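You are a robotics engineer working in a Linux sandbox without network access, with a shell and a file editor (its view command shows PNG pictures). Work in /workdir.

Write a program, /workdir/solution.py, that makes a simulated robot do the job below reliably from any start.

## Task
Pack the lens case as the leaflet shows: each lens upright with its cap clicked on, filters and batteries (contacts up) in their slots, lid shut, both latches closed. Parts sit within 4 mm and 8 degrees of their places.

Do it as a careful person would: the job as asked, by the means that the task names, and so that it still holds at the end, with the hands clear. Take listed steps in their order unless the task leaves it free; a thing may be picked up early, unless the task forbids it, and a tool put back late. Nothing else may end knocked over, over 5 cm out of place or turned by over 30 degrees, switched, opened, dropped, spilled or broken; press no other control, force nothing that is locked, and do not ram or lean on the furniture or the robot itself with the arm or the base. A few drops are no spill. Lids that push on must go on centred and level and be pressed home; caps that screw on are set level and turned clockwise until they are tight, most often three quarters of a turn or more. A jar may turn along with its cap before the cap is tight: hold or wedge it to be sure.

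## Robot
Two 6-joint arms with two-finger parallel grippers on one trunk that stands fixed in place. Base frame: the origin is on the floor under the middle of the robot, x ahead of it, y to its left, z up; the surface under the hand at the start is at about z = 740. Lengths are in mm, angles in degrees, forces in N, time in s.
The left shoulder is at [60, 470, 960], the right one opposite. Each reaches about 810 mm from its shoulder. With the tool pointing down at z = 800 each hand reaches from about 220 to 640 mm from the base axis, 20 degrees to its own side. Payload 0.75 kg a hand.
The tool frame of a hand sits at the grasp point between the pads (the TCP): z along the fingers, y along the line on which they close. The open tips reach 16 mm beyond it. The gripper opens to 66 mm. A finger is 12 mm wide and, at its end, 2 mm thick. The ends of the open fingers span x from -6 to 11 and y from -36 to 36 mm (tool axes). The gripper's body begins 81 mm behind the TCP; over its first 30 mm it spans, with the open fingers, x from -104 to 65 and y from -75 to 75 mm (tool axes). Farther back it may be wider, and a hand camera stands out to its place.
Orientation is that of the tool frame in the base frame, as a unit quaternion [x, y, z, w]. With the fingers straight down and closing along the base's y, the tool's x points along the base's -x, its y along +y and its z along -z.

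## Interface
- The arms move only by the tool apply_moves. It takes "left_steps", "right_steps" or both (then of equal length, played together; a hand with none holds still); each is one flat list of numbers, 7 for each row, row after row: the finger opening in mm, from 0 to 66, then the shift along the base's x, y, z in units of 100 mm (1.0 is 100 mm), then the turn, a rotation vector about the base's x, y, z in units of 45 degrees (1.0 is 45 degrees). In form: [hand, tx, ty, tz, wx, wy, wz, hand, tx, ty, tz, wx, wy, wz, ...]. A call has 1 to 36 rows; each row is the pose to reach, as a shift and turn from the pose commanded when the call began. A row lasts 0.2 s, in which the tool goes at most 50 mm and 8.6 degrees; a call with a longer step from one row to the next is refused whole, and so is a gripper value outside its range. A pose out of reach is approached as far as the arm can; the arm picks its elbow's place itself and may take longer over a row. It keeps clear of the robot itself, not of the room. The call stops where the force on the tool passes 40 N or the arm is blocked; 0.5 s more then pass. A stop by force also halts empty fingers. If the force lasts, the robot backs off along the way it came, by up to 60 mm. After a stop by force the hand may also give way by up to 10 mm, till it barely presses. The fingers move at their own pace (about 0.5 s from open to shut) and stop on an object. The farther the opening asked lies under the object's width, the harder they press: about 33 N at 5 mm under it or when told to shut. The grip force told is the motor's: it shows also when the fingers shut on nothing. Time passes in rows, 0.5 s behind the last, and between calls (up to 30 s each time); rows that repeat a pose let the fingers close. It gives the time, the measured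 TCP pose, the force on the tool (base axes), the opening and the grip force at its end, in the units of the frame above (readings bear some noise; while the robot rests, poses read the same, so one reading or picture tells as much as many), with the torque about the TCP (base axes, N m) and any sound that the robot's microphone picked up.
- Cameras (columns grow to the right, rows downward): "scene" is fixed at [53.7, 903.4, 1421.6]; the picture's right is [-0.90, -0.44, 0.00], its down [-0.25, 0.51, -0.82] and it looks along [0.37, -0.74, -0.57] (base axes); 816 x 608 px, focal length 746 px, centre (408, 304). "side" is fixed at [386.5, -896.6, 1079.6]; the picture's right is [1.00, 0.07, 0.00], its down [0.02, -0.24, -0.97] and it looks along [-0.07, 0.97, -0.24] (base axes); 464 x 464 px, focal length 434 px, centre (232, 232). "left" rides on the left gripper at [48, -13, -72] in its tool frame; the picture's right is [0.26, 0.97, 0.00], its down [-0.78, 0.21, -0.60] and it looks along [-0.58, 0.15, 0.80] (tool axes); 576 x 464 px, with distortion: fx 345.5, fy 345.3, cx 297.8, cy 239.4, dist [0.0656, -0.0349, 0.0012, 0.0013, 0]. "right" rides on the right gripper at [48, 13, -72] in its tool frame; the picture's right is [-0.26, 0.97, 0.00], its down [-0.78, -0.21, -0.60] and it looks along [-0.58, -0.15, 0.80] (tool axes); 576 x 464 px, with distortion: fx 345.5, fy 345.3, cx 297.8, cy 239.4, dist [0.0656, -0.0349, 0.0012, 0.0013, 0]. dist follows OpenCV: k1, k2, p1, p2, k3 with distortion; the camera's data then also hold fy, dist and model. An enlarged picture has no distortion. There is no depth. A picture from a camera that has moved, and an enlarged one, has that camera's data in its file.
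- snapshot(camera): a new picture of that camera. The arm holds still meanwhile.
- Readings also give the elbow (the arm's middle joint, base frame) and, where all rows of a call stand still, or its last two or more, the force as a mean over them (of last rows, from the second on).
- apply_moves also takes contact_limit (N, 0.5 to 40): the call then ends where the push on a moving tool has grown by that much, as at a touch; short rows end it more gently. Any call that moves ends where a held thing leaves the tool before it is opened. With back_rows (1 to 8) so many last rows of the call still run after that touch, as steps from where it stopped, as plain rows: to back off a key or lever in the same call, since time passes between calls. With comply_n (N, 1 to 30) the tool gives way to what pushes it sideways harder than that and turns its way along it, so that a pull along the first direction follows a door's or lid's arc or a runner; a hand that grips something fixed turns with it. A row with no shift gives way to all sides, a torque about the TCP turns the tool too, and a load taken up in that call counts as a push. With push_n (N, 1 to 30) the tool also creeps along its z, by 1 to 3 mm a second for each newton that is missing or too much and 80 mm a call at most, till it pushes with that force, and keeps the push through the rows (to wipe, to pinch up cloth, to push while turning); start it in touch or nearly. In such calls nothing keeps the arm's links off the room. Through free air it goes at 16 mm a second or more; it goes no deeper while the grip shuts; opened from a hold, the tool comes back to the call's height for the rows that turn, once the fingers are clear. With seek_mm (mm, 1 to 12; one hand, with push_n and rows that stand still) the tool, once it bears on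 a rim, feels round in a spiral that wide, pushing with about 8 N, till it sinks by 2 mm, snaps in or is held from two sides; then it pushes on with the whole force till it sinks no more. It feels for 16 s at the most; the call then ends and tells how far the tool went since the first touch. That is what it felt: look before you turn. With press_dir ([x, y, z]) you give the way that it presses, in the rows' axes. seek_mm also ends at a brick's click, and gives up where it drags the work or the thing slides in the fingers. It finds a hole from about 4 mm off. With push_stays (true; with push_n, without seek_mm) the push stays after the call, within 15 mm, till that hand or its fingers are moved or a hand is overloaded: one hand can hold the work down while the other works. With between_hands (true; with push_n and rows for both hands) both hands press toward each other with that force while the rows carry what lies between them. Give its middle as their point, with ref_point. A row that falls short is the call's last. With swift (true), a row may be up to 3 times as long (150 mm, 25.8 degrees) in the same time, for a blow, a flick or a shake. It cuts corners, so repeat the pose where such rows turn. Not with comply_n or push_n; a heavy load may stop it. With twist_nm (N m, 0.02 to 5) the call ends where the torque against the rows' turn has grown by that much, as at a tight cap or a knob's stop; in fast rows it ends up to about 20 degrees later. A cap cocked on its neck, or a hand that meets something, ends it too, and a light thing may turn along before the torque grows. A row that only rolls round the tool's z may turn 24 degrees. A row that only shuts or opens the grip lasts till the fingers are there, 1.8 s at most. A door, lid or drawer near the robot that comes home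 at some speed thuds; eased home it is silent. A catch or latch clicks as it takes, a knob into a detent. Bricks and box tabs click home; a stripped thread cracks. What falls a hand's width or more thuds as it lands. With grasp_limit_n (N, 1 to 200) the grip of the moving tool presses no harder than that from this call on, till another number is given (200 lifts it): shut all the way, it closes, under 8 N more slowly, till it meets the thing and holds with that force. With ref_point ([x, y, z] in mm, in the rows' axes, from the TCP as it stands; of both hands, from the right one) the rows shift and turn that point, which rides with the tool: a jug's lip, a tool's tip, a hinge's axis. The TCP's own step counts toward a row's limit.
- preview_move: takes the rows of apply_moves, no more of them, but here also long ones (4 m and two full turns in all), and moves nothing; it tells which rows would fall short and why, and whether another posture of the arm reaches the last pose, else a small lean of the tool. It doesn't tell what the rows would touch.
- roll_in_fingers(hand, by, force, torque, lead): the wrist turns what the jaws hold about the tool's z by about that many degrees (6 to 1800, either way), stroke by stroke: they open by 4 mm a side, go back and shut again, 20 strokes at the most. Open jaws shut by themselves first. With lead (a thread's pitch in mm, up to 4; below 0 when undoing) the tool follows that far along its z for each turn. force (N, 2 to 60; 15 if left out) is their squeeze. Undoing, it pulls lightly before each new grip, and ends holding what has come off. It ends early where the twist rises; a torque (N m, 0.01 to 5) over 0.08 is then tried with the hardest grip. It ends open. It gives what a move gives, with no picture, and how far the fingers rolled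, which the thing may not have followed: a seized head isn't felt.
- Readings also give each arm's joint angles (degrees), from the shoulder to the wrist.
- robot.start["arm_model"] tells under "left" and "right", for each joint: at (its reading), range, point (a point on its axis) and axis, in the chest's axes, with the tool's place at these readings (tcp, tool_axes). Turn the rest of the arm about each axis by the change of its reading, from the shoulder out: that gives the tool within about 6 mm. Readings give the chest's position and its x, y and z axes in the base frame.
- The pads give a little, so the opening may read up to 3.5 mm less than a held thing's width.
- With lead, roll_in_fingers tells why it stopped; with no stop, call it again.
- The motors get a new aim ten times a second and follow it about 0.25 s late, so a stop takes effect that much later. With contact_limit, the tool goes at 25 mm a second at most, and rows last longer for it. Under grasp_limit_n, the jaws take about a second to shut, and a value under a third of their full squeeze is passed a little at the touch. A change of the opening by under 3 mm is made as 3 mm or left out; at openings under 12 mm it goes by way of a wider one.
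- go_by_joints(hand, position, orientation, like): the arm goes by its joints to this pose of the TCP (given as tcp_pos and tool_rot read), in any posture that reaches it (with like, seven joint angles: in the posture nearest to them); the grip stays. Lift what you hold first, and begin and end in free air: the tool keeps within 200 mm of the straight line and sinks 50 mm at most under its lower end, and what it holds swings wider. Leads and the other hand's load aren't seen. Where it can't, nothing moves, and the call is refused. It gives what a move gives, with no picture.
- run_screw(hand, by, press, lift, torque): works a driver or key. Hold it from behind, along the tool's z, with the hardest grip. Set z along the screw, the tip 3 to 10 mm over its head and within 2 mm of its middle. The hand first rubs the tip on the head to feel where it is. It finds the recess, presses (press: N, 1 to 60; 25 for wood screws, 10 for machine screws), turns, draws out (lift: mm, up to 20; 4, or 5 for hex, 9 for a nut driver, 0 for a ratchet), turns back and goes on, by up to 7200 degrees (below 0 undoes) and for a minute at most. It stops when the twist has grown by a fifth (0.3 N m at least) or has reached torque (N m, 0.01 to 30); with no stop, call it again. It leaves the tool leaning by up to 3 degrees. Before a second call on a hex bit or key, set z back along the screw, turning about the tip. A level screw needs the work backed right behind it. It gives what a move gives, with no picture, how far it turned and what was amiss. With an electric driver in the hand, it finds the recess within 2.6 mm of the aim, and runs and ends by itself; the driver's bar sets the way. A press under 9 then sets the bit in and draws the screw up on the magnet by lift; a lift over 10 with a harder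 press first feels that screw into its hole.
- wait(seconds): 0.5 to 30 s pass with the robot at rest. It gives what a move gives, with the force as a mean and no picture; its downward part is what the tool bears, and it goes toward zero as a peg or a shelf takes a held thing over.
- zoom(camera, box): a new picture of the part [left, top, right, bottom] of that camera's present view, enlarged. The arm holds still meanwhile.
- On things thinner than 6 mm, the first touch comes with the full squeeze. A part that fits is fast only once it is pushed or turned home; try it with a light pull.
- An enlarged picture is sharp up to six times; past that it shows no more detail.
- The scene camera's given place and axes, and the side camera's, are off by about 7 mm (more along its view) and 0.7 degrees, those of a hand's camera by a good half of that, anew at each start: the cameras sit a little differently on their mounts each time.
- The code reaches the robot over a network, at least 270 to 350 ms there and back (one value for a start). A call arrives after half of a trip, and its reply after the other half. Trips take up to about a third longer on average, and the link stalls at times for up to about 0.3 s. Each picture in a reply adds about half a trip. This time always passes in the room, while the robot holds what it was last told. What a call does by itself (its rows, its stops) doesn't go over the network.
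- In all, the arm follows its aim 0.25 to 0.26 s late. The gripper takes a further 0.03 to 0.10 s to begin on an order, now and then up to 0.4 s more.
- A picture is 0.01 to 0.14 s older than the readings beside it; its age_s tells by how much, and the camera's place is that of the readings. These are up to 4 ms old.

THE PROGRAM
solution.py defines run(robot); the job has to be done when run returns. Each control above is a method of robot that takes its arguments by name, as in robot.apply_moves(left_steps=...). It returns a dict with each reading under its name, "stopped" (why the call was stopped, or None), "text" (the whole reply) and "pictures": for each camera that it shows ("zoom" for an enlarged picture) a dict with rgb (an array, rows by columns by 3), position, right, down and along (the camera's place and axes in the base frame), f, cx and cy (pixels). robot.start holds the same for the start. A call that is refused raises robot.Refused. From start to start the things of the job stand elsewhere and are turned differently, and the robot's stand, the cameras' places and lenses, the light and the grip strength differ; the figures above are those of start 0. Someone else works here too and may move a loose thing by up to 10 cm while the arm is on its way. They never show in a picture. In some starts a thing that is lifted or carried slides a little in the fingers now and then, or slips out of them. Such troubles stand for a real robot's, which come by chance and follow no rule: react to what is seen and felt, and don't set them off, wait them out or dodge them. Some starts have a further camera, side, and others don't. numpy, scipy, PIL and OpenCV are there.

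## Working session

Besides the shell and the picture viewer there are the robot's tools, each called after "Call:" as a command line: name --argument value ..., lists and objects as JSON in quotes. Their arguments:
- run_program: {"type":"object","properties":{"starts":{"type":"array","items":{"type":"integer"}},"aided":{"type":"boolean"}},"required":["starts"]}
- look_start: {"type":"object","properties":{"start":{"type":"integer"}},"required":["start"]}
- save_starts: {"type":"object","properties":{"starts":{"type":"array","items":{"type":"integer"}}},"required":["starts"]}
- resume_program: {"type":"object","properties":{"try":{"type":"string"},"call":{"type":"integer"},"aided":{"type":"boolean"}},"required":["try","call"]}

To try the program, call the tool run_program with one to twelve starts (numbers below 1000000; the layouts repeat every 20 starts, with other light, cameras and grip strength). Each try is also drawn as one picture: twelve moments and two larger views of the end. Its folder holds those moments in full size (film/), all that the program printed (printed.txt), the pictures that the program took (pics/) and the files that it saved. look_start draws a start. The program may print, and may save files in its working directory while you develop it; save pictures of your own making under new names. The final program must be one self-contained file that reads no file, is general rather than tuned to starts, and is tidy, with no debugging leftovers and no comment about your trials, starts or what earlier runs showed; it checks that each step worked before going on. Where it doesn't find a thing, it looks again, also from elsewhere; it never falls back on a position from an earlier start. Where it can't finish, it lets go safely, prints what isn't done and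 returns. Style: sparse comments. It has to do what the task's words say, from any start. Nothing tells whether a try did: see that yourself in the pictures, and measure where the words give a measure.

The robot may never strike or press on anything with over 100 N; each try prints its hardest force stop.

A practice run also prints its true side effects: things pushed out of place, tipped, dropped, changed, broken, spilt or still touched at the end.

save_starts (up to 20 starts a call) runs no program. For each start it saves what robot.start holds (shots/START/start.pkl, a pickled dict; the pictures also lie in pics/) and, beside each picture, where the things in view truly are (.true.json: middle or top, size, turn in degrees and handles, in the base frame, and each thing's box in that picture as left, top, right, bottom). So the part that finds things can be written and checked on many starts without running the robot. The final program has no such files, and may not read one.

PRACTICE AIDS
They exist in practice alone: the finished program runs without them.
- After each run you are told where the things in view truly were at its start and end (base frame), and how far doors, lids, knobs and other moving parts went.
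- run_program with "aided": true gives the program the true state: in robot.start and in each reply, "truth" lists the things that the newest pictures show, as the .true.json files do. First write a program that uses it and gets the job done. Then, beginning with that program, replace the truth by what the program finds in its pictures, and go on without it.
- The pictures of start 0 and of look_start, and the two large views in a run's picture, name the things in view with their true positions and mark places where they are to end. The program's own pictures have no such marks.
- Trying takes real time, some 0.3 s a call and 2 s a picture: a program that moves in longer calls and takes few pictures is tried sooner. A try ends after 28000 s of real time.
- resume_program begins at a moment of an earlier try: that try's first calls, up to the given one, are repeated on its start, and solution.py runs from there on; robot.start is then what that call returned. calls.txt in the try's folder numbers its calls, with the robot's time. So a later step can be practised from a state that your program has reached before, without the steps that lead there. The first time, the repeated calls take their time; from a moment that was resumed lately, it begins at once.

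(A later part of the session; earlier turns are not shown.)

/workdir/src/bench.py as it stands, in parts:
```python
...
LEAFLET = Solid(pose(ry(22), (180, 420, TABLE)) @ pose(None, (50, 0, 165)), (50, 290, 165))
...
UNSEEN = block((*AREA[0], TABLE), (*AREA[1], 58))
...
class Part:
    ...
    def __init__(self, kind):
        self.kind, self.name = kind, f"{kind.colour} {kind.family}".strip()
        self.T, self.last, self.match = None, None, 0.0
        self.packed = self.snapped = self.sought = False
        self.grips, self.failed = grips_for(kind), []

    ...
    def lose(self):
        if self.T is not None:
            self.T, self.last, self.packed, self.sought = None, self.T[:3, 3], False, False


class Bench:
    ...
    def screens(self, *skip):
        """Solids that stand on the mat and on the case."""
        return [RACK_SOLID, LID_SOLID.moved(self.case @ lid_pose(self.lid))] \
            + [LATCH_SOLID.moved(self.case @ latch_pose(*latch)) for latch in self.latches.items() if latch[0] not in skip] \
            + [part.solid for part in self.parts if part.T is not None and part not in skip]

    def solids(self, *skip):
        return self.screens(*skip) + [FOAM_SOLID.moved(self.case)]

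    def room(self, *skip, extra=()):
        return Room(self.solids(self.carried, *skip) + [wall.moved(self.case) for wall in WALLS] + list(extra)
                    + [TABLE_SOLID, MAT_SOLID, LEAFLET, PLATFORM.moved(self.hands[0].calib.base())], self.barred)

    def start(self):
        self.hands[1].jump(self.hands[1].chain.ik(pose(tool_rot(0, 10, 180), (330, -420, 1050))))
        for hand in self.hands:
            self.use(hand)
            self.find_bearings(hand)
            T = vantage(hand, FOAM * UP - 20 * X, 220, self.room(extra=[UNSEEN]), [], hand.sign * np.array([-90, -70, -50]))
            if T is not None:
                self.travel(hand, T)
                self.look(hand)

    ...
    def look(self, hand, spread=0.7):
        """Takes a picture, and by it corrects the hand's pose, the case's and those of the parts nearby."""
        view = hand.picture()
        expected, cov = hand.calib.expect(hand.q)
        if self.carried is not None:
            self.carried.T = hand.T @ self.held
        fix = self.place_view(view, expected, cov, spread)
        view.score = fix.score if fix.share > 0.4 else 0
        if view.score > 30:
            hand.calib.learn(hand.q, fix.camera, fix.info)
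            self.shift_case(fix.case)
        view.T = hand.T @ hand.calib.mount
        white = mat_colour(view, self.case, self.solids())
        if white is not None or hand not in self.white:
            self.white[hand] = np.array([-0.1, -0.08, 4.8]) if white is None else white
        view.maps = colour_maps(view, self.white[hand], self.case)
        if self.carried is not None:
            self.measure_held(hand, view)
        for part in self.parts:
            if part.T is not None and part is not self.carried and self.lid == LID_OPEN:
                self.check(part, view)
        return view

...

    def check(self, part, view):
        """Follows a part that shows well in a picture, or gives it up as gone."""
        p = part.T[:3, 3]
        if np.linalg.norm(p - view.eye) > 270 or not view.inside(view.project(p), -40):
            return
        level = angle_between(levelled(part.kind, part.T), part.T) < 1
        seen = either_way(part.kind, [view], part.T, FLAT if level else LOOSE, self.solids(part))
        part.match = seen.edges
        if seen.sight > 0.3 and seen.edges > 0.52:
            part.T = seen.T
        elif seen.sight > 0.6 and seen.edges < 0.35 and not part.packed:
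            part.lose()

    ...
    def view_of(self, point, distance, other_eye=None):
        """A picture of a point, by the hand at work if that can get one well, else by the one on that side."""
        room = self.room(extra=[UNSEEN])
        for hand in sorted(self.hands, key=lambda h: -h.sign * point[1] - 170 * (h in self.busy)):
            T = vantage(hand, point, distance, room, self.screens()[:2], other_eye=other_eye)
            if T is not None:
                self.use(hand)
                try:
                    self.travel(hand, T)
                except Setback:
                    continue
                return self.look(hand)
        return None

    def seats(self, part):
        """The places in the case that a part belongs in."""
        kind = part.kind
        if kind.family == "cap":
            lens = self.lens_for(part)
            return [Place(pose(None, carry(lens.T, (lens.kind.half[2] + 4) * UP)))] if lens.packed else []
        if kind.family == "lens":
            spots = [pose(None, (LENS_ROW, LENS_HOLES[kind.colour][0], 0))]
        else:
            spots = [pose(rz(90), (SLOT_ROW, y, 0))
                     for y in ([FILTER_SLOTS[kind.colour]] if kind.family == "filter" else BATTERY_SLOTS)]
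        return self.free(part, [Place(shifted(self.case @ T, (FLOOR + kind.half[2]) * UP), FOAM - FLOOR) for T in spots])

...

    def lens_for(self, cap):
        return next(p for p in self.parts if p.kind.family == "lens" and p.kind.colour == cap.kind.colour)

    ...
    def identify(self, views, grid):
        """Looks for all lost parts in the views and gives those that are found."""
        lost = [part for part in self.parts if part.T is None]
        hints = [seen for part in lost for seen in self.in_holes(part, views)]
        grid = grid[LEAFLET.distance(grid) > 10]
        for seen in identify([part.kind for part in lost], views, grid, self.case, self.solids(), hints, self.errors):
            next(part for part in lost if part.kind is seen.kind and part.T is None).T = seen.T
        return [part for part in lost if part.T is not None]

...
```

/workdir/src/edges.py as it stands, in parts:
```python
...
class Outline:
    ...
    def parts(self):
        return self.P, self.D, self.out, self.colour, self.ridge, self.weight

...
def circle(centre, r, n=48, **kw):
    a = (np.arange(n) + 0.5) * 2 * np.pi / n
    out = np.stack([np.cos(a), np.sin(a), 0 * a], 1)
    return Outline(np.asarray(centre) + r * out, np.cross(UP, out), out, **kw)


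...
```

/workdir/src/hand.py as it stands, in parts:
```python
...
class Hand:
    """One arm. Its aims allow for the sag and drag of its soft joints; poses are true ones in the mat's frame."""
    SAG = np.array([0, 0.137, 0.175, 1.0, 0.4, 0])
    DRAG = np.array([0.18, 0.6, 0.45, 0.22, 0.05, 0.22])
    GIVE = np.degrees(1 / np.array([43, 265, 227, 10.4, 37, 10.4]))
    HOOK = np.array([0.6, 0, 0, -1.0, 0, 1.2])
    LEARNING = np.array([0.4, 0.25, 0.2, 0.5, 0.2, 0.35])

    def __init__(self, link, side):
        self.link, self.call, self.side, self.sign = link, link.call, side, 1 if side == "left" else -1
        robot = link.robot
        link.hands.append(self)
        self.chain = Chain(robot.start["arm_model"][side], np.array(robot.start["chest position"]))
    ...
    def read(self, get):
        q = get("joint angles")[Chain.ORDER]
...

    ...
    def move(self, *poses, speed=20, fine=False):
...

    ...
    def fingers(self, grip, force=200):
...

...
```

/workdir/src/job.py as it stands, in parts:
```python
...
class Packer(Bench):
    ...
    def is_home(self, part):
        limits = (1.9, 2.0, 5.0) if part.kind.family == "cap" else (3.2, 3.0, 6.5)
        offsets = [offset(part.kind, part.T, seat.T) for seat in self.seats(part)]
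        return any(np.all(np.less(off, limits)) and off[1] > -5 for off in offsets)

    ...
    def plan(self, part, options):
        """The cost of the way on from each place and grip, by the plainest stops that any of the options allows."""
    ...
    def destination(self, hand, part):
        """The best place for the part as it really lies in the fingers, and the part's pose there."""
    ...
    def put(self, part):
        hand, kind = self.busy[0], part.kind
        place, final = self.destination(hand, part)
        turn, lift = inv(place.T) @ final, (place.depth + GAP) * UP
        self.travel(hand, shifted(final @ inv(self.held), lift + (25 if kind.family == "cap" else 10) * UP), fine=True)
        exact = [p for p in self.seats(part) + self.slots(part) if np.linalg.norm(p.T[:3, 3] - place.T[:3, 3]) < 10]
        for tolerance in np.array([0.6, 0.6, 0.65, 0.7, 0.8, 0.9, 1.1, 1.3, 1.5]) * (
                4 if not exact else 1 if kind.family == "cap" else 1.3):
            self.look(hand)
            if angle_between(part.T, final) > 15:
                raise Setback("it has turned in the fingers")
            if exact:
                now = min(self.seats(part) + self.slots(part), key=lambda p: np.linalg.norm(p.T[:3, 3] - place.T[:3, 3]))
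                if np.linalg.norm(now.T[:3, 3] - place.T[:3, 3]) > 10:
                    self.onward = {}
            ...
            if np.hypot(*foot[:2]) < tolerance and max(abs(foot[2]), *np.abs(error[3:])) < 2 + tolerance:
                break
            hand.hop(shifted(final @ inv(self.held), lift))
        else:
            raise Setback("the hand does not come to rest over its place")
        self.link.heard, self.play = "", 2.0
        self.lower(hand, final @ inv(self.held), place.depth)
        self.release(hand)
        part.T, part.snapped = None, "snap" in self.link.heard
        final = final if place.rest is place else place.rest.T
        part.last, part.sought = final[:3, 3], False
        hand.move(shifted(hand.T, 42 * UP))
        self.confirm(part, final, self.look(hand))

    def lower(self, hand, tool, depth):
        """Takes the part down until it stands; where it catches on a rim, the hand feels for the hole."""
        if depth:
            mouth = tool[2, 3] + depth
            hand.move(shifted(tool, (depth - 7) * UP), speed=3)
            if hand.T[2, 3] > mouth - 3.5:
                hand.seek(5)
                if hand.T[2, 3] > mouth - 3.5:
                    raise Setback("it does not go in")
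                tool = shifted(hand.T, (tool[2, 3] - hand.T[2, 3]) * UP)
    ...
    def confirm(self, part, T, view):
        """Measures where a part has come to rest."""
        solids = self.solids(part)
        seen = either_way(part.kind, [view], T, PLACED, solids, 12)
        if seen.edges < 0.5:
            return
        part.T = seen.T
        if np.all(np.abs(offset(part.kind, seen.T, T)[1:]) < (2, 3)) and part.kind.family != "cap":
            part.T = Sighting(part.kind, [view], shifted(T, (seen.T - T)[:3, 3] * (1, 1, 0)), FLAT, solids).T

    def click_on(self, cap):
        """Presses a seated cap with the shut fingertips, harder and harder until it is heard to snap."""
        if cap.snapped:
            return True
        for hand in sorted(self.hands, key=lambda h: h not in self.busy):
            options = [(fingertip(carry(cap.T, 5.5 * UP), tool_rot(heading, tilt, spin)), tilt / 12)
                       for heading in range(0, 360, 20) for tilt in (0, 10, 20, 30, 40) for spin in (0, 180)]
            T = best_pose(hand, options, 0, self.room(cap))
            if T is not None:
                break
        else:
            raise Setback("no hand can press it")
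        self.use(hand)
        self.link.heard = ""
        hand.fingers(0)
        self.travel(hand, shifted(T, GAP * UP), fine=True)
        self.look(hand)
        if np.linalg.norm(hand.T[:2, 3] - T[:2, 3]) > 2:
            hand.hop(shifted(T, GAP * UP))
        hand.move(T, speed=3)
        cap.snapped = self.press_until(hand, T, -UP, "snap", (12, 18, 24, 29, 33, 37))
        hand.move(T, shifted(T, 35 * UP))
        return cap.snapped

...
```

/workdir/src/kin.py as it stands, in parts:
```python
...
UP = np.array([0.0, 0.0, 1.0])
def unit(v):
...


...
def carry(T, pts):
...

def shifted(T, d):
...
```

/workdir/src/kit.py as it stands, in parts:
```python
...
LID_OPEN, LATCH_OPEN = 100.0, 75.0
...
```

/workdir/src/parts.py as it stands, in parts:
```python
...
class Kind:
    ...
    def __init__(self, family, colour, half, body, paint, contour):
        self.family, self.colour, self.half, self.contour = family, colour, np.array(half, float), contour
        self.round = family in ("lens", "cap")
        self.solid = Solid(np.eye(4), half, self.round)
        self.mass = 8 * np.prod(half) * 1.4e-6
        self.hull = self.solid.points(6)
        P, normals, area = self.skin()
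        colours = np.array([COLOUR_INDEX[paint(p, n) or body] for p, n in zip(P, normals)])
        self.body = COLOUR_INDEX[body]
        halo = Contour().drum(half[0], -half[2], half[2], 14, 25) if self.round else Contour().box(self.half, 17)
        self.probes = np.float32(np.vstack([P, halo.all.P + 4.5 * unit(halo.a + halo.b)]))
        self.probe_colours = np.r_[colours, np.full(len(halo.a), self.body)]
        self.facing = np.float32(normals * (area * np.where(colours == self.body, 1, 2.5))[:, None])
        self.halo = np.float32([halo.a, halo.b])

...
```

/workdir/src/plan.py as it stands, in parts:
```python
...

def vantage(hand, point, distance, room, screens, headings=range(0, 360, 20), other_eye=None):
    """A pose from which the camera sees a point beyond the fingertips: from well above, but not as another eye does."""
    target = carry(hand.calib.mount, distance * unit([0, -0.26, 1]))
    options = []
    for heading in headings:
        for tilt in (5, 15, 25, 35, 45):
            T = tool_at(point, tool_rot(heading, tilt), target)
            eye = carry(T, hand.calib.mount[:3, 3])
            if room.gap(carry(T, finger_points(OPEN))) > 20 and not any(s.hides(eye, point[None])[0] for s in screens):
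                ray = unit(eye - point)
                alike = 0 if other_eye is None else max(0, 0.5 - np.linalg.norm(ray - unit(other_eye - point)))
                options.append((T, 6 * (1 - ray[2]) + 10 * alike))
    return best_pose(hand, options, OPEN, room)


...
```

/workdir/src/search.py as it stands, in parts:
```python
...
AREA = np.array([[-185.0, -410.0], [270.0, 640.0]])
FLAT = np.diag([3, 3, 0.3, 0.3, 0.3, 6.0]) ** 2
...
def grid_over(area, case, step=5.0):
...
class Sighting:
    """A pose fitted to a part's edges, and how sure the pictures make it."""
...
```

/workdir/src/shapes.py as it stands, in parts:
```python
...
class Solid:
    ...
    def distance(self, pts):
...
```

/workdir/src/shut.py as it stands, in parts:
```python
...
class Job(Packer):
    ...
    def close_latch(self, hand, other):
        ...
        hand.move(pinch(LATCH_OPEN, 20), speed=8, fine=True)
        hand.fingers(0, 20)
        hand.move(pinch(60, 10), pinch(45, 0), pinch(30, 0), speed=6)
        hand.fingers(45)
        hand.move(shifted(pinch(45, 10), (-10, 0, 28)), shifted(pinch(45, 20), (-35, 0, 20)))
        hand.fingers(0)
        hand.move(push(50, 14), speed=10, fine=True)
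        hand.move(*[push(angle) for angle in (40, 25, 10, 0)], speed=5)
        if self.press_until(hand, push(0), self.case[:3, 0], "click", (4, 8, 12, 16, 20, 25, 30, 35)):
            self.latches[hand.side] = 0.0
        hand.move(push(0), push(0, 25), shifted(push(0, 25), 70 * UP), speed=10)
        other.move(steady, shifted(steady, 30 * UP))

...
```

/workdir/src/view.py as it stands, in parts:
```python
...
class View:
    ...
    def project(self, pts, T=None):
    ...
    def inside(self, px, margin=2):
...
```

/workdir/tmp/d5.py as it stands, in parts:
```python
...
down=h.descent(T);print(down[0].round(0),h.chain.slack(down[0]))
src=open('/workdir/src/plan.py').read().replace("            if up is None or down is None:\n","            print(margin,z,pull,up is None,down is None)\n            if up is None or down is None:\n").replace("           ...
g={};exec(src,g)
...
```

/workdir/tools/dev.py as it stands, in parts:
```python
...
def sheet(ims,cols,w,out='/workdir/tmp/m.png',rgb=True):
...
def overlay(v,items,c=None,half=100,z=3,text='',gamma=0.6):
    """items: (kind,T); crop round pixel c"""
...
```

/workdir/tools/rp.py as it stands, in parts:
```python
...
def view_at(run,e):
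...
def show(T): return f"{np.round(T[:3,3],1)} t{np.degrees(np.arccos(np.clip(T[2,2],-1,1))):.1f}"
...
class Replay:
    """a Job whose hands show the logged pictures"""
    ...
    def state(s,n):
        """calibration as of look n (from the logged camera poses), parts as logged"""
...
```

```bash
cd /workdir; python3 - <<'E'
def sub(f,a,b,n=1):
    s=open(f).read();assert s.count(a)>=1,(f,a);open(f,'w').write(s.replace(a,b) if n==0 else s.replace(a,b,n))
sub('src/hand.py','SAG = np.array([0, 0.137, 0.175, 1.0, 0.4, 0])','SAG = np.array([0, 0.137, 0.175, 0.65, 0.42, 0])')
sub('src/hand.py','GIVE = np.degrees(1 / np.array([43, 265, 227, 10.4, 37, 10.4]))','GIVE = np.array([0.6, 0.23, 0.28, 1.6, 0.75, 1.6])')
sub('src/parts.py','8 * np.prod(half) * 1.4e-6','8 * np.prod(half) * 0.7e-6')
sub('src/job.py','(12, 18, 24, 29, 33, 37)','(12, 17, 22, 26, 30, 34, 38)')
sub('src/shut.py','(4, 8, 12, 16, 20, 25, 30, 35)','(6, 11, 16, 21, 26, 31, 36)')
# packed parts stay as measured
sub('src/bench.py','''            if part.T is not None and part is not self.carried and self.lid == LID_OPEN:
                self.check(part, view)''','''            if part.T is not None and part is not self.carried and self.lid == LID_OPEN and (not part.packed or self.bare(part)):
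                self.check(part, view)''')
sub('src/bench.py','''    def check(self, part, view):''','''    def bare(self, part):
        """Whether a part is a lens with no cap on or near it."""
        if part.kind.family != "lens":
            return False
        cap = self.partner(part)
        return cap.T is not None and np.linalg.norm(cap.T[:3, 3] - part.T[:3, 3]) > 80

    def check(self, part, view):''')
sub('src/bench.py','''        if seen.sight > 0.3 and seen.edges > 0.52:''','''        if seen.sight > 0.3 and seen.edges > 0.52 + 0.12 * part.packed:''')
sub('src/bench.py','''    def lens_for(self, cap):
        return next(p for p in self.parts if p.kind.family == "lens" and p.kind.colour == cap.kind.colour)''',
'''    def partner(self, part):
        """A cap's lens, or a lens's cap."""
        return next(p for p in self.parts if p.kind.round and p is not part and p.kind.colour == part.kind.colour)''')
sub('src/bench.py','self.lens_for(part)','self.partner(part)')
sub('src/bench.py','''        for hand in sorted(self.hands, key=lambda h: -h.sign * point[1] - 170 * (h in self.busy)):
            T = vantage(hand, point, distance, room, self.screens()[:2], other_eye=other_eye)''',
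'''        hands = sorted(self.hands, key=lambda h: -h.sign * point[1] - 170 * (h in self.busy))
        for hand in hands if self.carried is None else self.busy[:1]:
            aim = (0, -0.26, 1) if self.carried is None else (0.42, -0.33, 1)
            T = vantage(hand, point, distance * unit(aim), room, self.screens()[:2], other_eye=other_eye)''')
sub('src/bench.py','''FOAM * UP - 20 * X, 220, self.room(extra=[UNSEEN]), [], hand.sign * np.array([-90, -70, -50]))''',
'''FOAM * UP - 20 * X, (0, -55, 213), self.room(extra=[UNSEEN]), [], -hand.sign * np.array([90, 70, 50]))''')
sub('src/plan.py','''def vantage(hand, point, distance, room, screens, headings=range(0, 360, 20), other_eye=None):
    """A pose from which the camera sees a point beyond the fingertips: from well above, but not as another eye does."""
    target = carry(hand.calib.mount, distance * unit([0, -0.26, 1]))''','''def vantage(hand, point, ahead, room, screens, headings=range(0, 360, 20), other_eye=None):
    """A pose with a point so far ahead in the camera's axes, seen from well above, but not as another eye sees it."""
    target = carry(hand.calib.mount, ahead)''')
sub('src/bench.py','''        grid = grid[LEAFLET.distance(grid) > 10]
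''','''        tops = [carry(p.T, grid_over(np.array([[-15, -15], [16, 16]]), self.case) * (1, 1, 0) + p.kind.half[2] * UP)
                for p in self.parts if p.packed and p.kind.round]
        grid = np.vstack([grid[LEAFLET.distance(grid) > 10]] + tops)
''')
sub('src/bench.py','''        self.packed = self.snapped = self.sought = False
''','''        self.packed = self.snapped = self.sought = self.tried = False
''')
sub('src/job.py','limits = (1.9, 2.0, 5.0) if','limits = (2.6, 2.5, 6.5) if')
sub('src/job.py','''        hand, kind = self.busy[0], part.kind
        place, final = self.destination(hand, part)
''','''        hand, kind = self.busy[0], part.kind
        if kind.family == "cap" and part.tried:
            part.tried = False
            self.measure_lens(self.partner(part))
        place, final = self.destination(hand, part)
''')
sub('src/job.py','''        part.T, part.snapped = None, "snap" in self.link.heard
        final = final if place.rest is place else place.rest.T
        part.last, part.sought = final[:3, 3], False
        hand.move(shifted(hand.T, 42 * UP))
        self.confirm(part, final, self.look(hand))
''','''        final = final if place.rest is place else place.rest.T
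        part.T, part.snapped, part.tried = final, "snap" in self.link.heard, bool(exact)
        hand.move(shifted(hand.T, 42 * UP))
        self.confirm(part, final, self.look(hand))

    def measure_lens(self, lens):
        """Looks at a seated lens anew, past the cap in the fingers."""
        view = self.view_of(carry(lens.T, lens.kind.half[2] * UP), 170) if lens.packed else None
        if view is not None:
            seen = max((Sighting(lens.kind, [view], shifted(lens.T, d), FLAT, self.solids(lens))
                        for d in circle((0, 0, 0), 2, 6).P), key=lambda s: s.score)
            if seen.edges > 0.55:
                lens.T = seen.T
''')
sub('src/job.py','''        if seen.edges < 0.5:
            return
        part.T = seen.T
        if np.all(''','''        part.T = seen.T if seen.edges > 0.5 else T
        if seen.edges <= 0.5:
            part.lose()
        elif np.all(''')
E
grep -n 'lens_for' -r src exp/spy.py tools/*.py
cat > tmp/d11.py <<'E'
exec(open('/workdir/tools/rp.py').read())
run='027_start7';R=Replay(run);b=R.state(847);cap=b.parts[4];cap.T=None;cap.last=np.array([17,98,184.])
b.parts[0].T[:3,3]=(22,104,33)
for ns in ((847,),(847,849),(847,849,851)):
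    cap.T=None
    views=[view_at(run,R.L[n]) for n in ns];grid=grid_over(AREA,b.case);grid=grid[views[-1].inside(views[-1].project(grid))]
    t=time.time();f=b.identify(views,grid);print(ns,[show(p.T) for p in f],time.time()-t)
ims=[overlay(v,[(cap.kind,cap.T)] if cap.T is not None else [],v.project(np.array([25,89,63.])),130,2,gamma=0.7) for v in views];sheet(ims,3,350)
E
python3 tmp/d11.py
```

```text
(847,) ['[26.2 89.  62.7] t4.3'] 0.2686042785644531
(847, 849) ['[26.  89.1 62.8] t3.0'] 0.43393683433532715
(847, 849, 851) ['[25.8 89.1 63. ] t2.2'] 0.602916955947876
```

View /workdir/tmp/m.png

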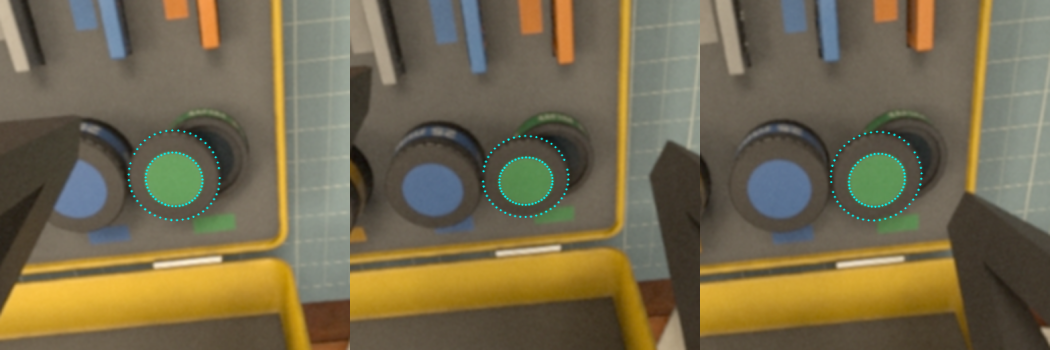

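```bash
cd /workdir; wc -l src/*.py; cat tools/b.sh; ls runs | tail -15
```

```text
   323 src/bench.py
    69 src/calib.py
   131 src/edges.py
    67 src/gripper.py
   221 src/hand.py
   309 src/job.py
   119 src/kin.py
   133 src/kit.py
   156 src/parts.py
   219 src/plan.py
   205 src/search.py
    95 src/shapes.py
   138 src/shut.py
    67 src/view.py
  2252 total
#!/bin/bash
# b.sh [spy files...] : build all modules + given files
cd /workdir; python3 tools/build.py src/{kin,view,edges,shapes,gripper,kit,calib,parts,search,hand,plan,bench,job,shut}.py "$@"
026_start4
026_start5
026_start7
027_start0
027_start14
027_start21
027_start23
027_start26
027_start28
027_start29
027_start31
027_start36
027_start37
027_start4
027_start7
```

```bash
cd /workdir; cat src/hand.py
```

```text
import numpy as np
from calib import *


def blend(A, B, s):
    return pose(rot(s * rotvec(B[:3, :3] @ A[:3, :3].T)) @ A[:3, :3], A[:3, 3] + s * (B[:3, 3] - A[:3, 3]))


def apart(A, B):
    """Distance between two poses in mm, a degree counting as five."""
    return max(float(np.linalg.norm(A[:3, 3] - B[:3, 3])), 5 * angle_between(A, B))


class Setback(Exception):
    """A step that cannot be made or did not come off."""


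class Link:
    """The line to the robot; it hands the readings on and keeps what was heard."""

    def __init__(self, robot):
        self.robot, self.hands, self.heard = robot, [], ""

    def call(self, control, **arguments):
        try:
            reply = getattr(self.robot, control)(**arguments)
        except self.robot.Refused as refusal:
            raise Setback(str(refusal))
        self.heard += str(reply.get("heard", ""))
        if control != "snapshot":
            for hand in self.hands:
                hand.read(lambda name: np.array(reply[f"{hand.side}_{name}"]))
        return reply

    def halted(self, why):
        """A stop drops the commands of both arms."""
        for hand in self.hands:
            hand.aim = hand.chain.fk(hand.q)
        for hand in self.hands:
            hand.catch(hand.aim)
        raise Setback(why)


class Hand:
    """One arm. Its aims allow for the sag and drag of its soft joints; poses are true ones in the mat's frame."""
    SAG = np.array([0, 0.137, 0.175, 0.65, 0.42, 0])
    DRAG = np.array([0.18, 0.6, 0.45, 0.22, 0.05, 0.22])
    GIVE = np.array([0.6, 0.23, 0.28, 1.6, 0.75, 1.6])
    HOOK = np.array([0.6, 0, 0, -1.0, 0, 1.2])
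    LEARNING = np.array([0.4, 0.25, 0.2, 0.5, 0.2, 0.35])

    def __init__(self, link, side):
        self.link, self.call, self.side, self.sign = link, link.call, side, 1 if side == "left" else -1
        robot = link.robot
        link.hands.append(self)
        self.chain = Chain(robot.start["arm_model"][side], np.array(robot.start["chest position"]))
        self.grip, self.load, self.bias = OPEN, 0.0, np.zeros(6)
        self.call("wait", seconds=1.0)
        self.aim, self.synced = self.chain.fk(self.q), False
        view = self.snapshot()
        self.given = inv(self.chain.fk(self.q)) @ view.read
        self.mount_score, mount = fit_mount(view, self.width, self.given)
        self.calib = Calibration(self.chain, mount)

    def snapshot(self):
        return View(self.call("snapshot", camera=self.side)["pictures"][self.side])

    def check_mount(self):
        """Fits the camera's mount again, before another background."""
        score, mount = fit_mount(self.snapshot(), self.width, self.given)
        if score > self.mount_score:
            self.mount_score, self.calib.mount = score, mount

    def read(self, get):
        q = get("joint angles")[Chain.ORDER]
        T, axes, points = self.chain.frames(q)
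        J = np.vstack([np.radians(np.cross(axes, T[:3, 3] - points)).T, axes.T, 1.3 * np.eye(6)])
        miss = difference(pose(Rotation.from_quat(get("tool_rot")).as_matrix(), get("tcp_pos")), T)
        self.q = q + np.linalg.lstsq(J, np.r_[miss, np.zeros(6)], rcond=None)[0]
        self.width = float(get("grip_width"))

    @property
    def T(self):
        return self.calib.tool(self.q)

    def solids(self):
        elbow, wrist = carry(self.calib.base(), self.chain.frames(self.q)[2][2:4])
        return gripper_solids(self.T, self.width, 0) + [block(p - 40, p + 40) for p in np.linspace(wrist, elbow, 5)]

    def torques(self, q, point, force):
        _, axes, points = self.chain.frames(q)
        return np.sum(axes * np.cross((point - points) / 1000, force), 1)

    def sag(self, q):
        T, axes, points = self.chain.frames(q)
        shoulder, elbow, wrist = points[1:4]
        masses = np.array([(shoulder + elbow) / 2, (elbow + wrist) / 2, wrist + T[:3, :3] @ (-10, 0, 70), T[:3, 3]])
        torques = np.einsum("jc,mjc->mj", axes, np.cross((masses[:, None] - points) / 1000, -9.81 * UP))
        own = 0.8 * torques[0] * (np.arange(6) < 2) + 0.85 * torques[1] * (np.arange(6) < 3) + 0.95 * torques[2]
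        return self.SAG * own + self.GIVE * self.load * torques[3] - self.bias

    def joints(self, T, near=None):
        q = self.calib.joints(T, self.q if near is None else near)
        if q is None or self.chain.slack(q) < 2.5:
            raise Setback("out of reach")
        return q

    def line(self, poses, q=None):
        """Joint readings along straight lines through the poses."""
        path = [self.q if q is None else q]
        A = self.calib.tool(path[0])
        for B in poses:
            n = int(apart(A, B) / 10) + 1
            for k in range(1, n + 1):
                path.append(self.joints(blend(A, B, k / n), path[-1]))
            A = B

    def timed(self, path, speed=35, fine=False, push=None):
        """Joint aims, one for each row, that take the readings along a path; fine ones end very gently."""
        poses = [self.chain.fk(q) for q in path]
        s = np.cumsum([0] + [apart(a, b) + 1e-6 for a, b in zip(poses, poses[1:])])
        left, marks = 0.0, [s[-1]]
        while True:
            braked = max(min(0.16 + 1.1 * left ** 0.5, 5.5), 0.5 * left - 7) if fine else 3 + 0.7 * left
            left += min(speed, braked, 5 + 0.45 * (s[-1] - left))
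            if left >= s[-1] - 0.5:
                break
            marks.insert(0, s[-1] - left)
        at = np.array([0.0] + marks)
        qs = np.stack([np.interp(at, s, path[:, j]) for j in range(6)], 1)
        ways = np.tanh(np.diff(qs, axis=0) / np.maximum(np.diff(at), 1e-3)[:, None] / 0.012)
        self.goal = qs[-1]
        return [q - self.sag(q) + self.DRAG * way for q, way in zip(qs[1:], ways)]

    def play(self, poses, **options):
        rows = []
        for T in poses:
            d = difference(T, self.aim)
            rows += [self.grip, *(d[:3] / 100), *(d[3:] / 45)]
        reply = self.call("apply_moves", **{self.side + "_steps": [float(v) for v in rows]}, **options)
        self.aim = poses[-1]
        return reply

    def catch(self, measured=None):
        """After a stop the command is the measured pose, from which the arm would sag."""
        self.aim, self.synced = self.chain.fk(self.q) if measured is None else measured, False
        lift = difference(self.chain.fk(self.q - self.sag(self.q)), self.chain.fk(self.q))
        self.play([nudged(self.aim, s * lift) for s in (0.5, 1)])

    def send(self, aims):
        poses, last = [], self.aim
        for T in map(self.chain.fk, aims):
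            n = int(apart(last, T) / 42) + 1
            poses += [blend(last, T, k / n) for k in range(1, n + 1)]
            last = T
        cut = (len(poses) - 1) % 36 + 1
        while poses:
            reply = self.play(poses[:cut])
            poses, cut = poses[cut:], 36
            if reply["stopped"]:
                self.link.halted(reply["stopped"])
            if "short by" in reply["text"]:
                self.catch()
                raise Setback("a move fell short")

    def follow(self, path, speed=35, fine=False):
        self.send(self.timed(path, speed, fine))

    def move(self, *poses, speed=20, fine=False):
        self.follow(self.line(poses), speed, fine)

    def descent(self, T, height=22):
        """A path down to T on which the joints that would stand still come in early, always from one side."""
        path = self.line([T], self.joints(shifted(T, height * UP), self.calib.joints(T)))
        s = np.linspace(0, 1, 17)
        path = np.stack([np.interp(s, np.linspace(0, 1, len(path)), path[:, j]) for j in range(6)], 1)
        return path + np.outer(np.maximum(0, 1 - s / 0.75) ** 1.5, self.HOOK)

    def adapt(self):
        """Learns from where a free descent has ended; a large miss tells of a touch instead."""
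        miss = self.goal - self.q
        if np.abs(miss).max() < 2:
            self.bias = np.clip(self.bias + self.LEARNING * miss, -1.2, 1.2)

    def hop(self, T):
        """Small corrections stick in the joints, so each one is a hop and a new, smooth approach."""
        path = self.descent(T)
        up = self.timed(self.line([self.calib.tool(path[0])]), 14)
        self.send(up + up[-1:] + self.timed(path, 14, True))
        self.adapt()

    def press(self, T, force, rows=3):
        """Aims beyond T by as much as the joints give under that force."""
        q = self.joints(T)
        give = self.GIVE * self.torques(q, self.chain.fk(q)[:3, 3], np.asarray(force, float))
        self.send([q - self.sag(q) + self.DRAG * np.sign(give) + give * min(1, (k + 1) / rows) for k in range(rows + 2)])

    def seek(self, radius):
        self.play([self.aim] * 3, push_n=6, seek_mm=radius, press_dir=[0, 0, -1])
        self.catch()

    def jump(self, q):
        T, like = self.chain.fk(q - self.sag(q)), np.zeros(7)
        like[Chain.ORDER] = q
        reply = self.call("go_by_joints", hand=self.side, position=T[:3, 3].tolist(), like=like.tolist(),
                          orientation=Rotation.from_matrix(T[:3, :3]).as_quat().tolist())
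        self.aim, self.synced = T, True
        if reply["stopped"]:
            self.link.halted(reply["stopped"])

    def fingers(self, grip, force=200):
        self.grip = grip
        self.play([self.aim], grasp_limit_n=force)

    def picture(self):
        view = self.snapshot()
        view.T = self.calib.mount
        view.blind = view.cover(finger_hulls(self.width), 4)
        view.T = self.T @ self.calib.mount
        return view
```

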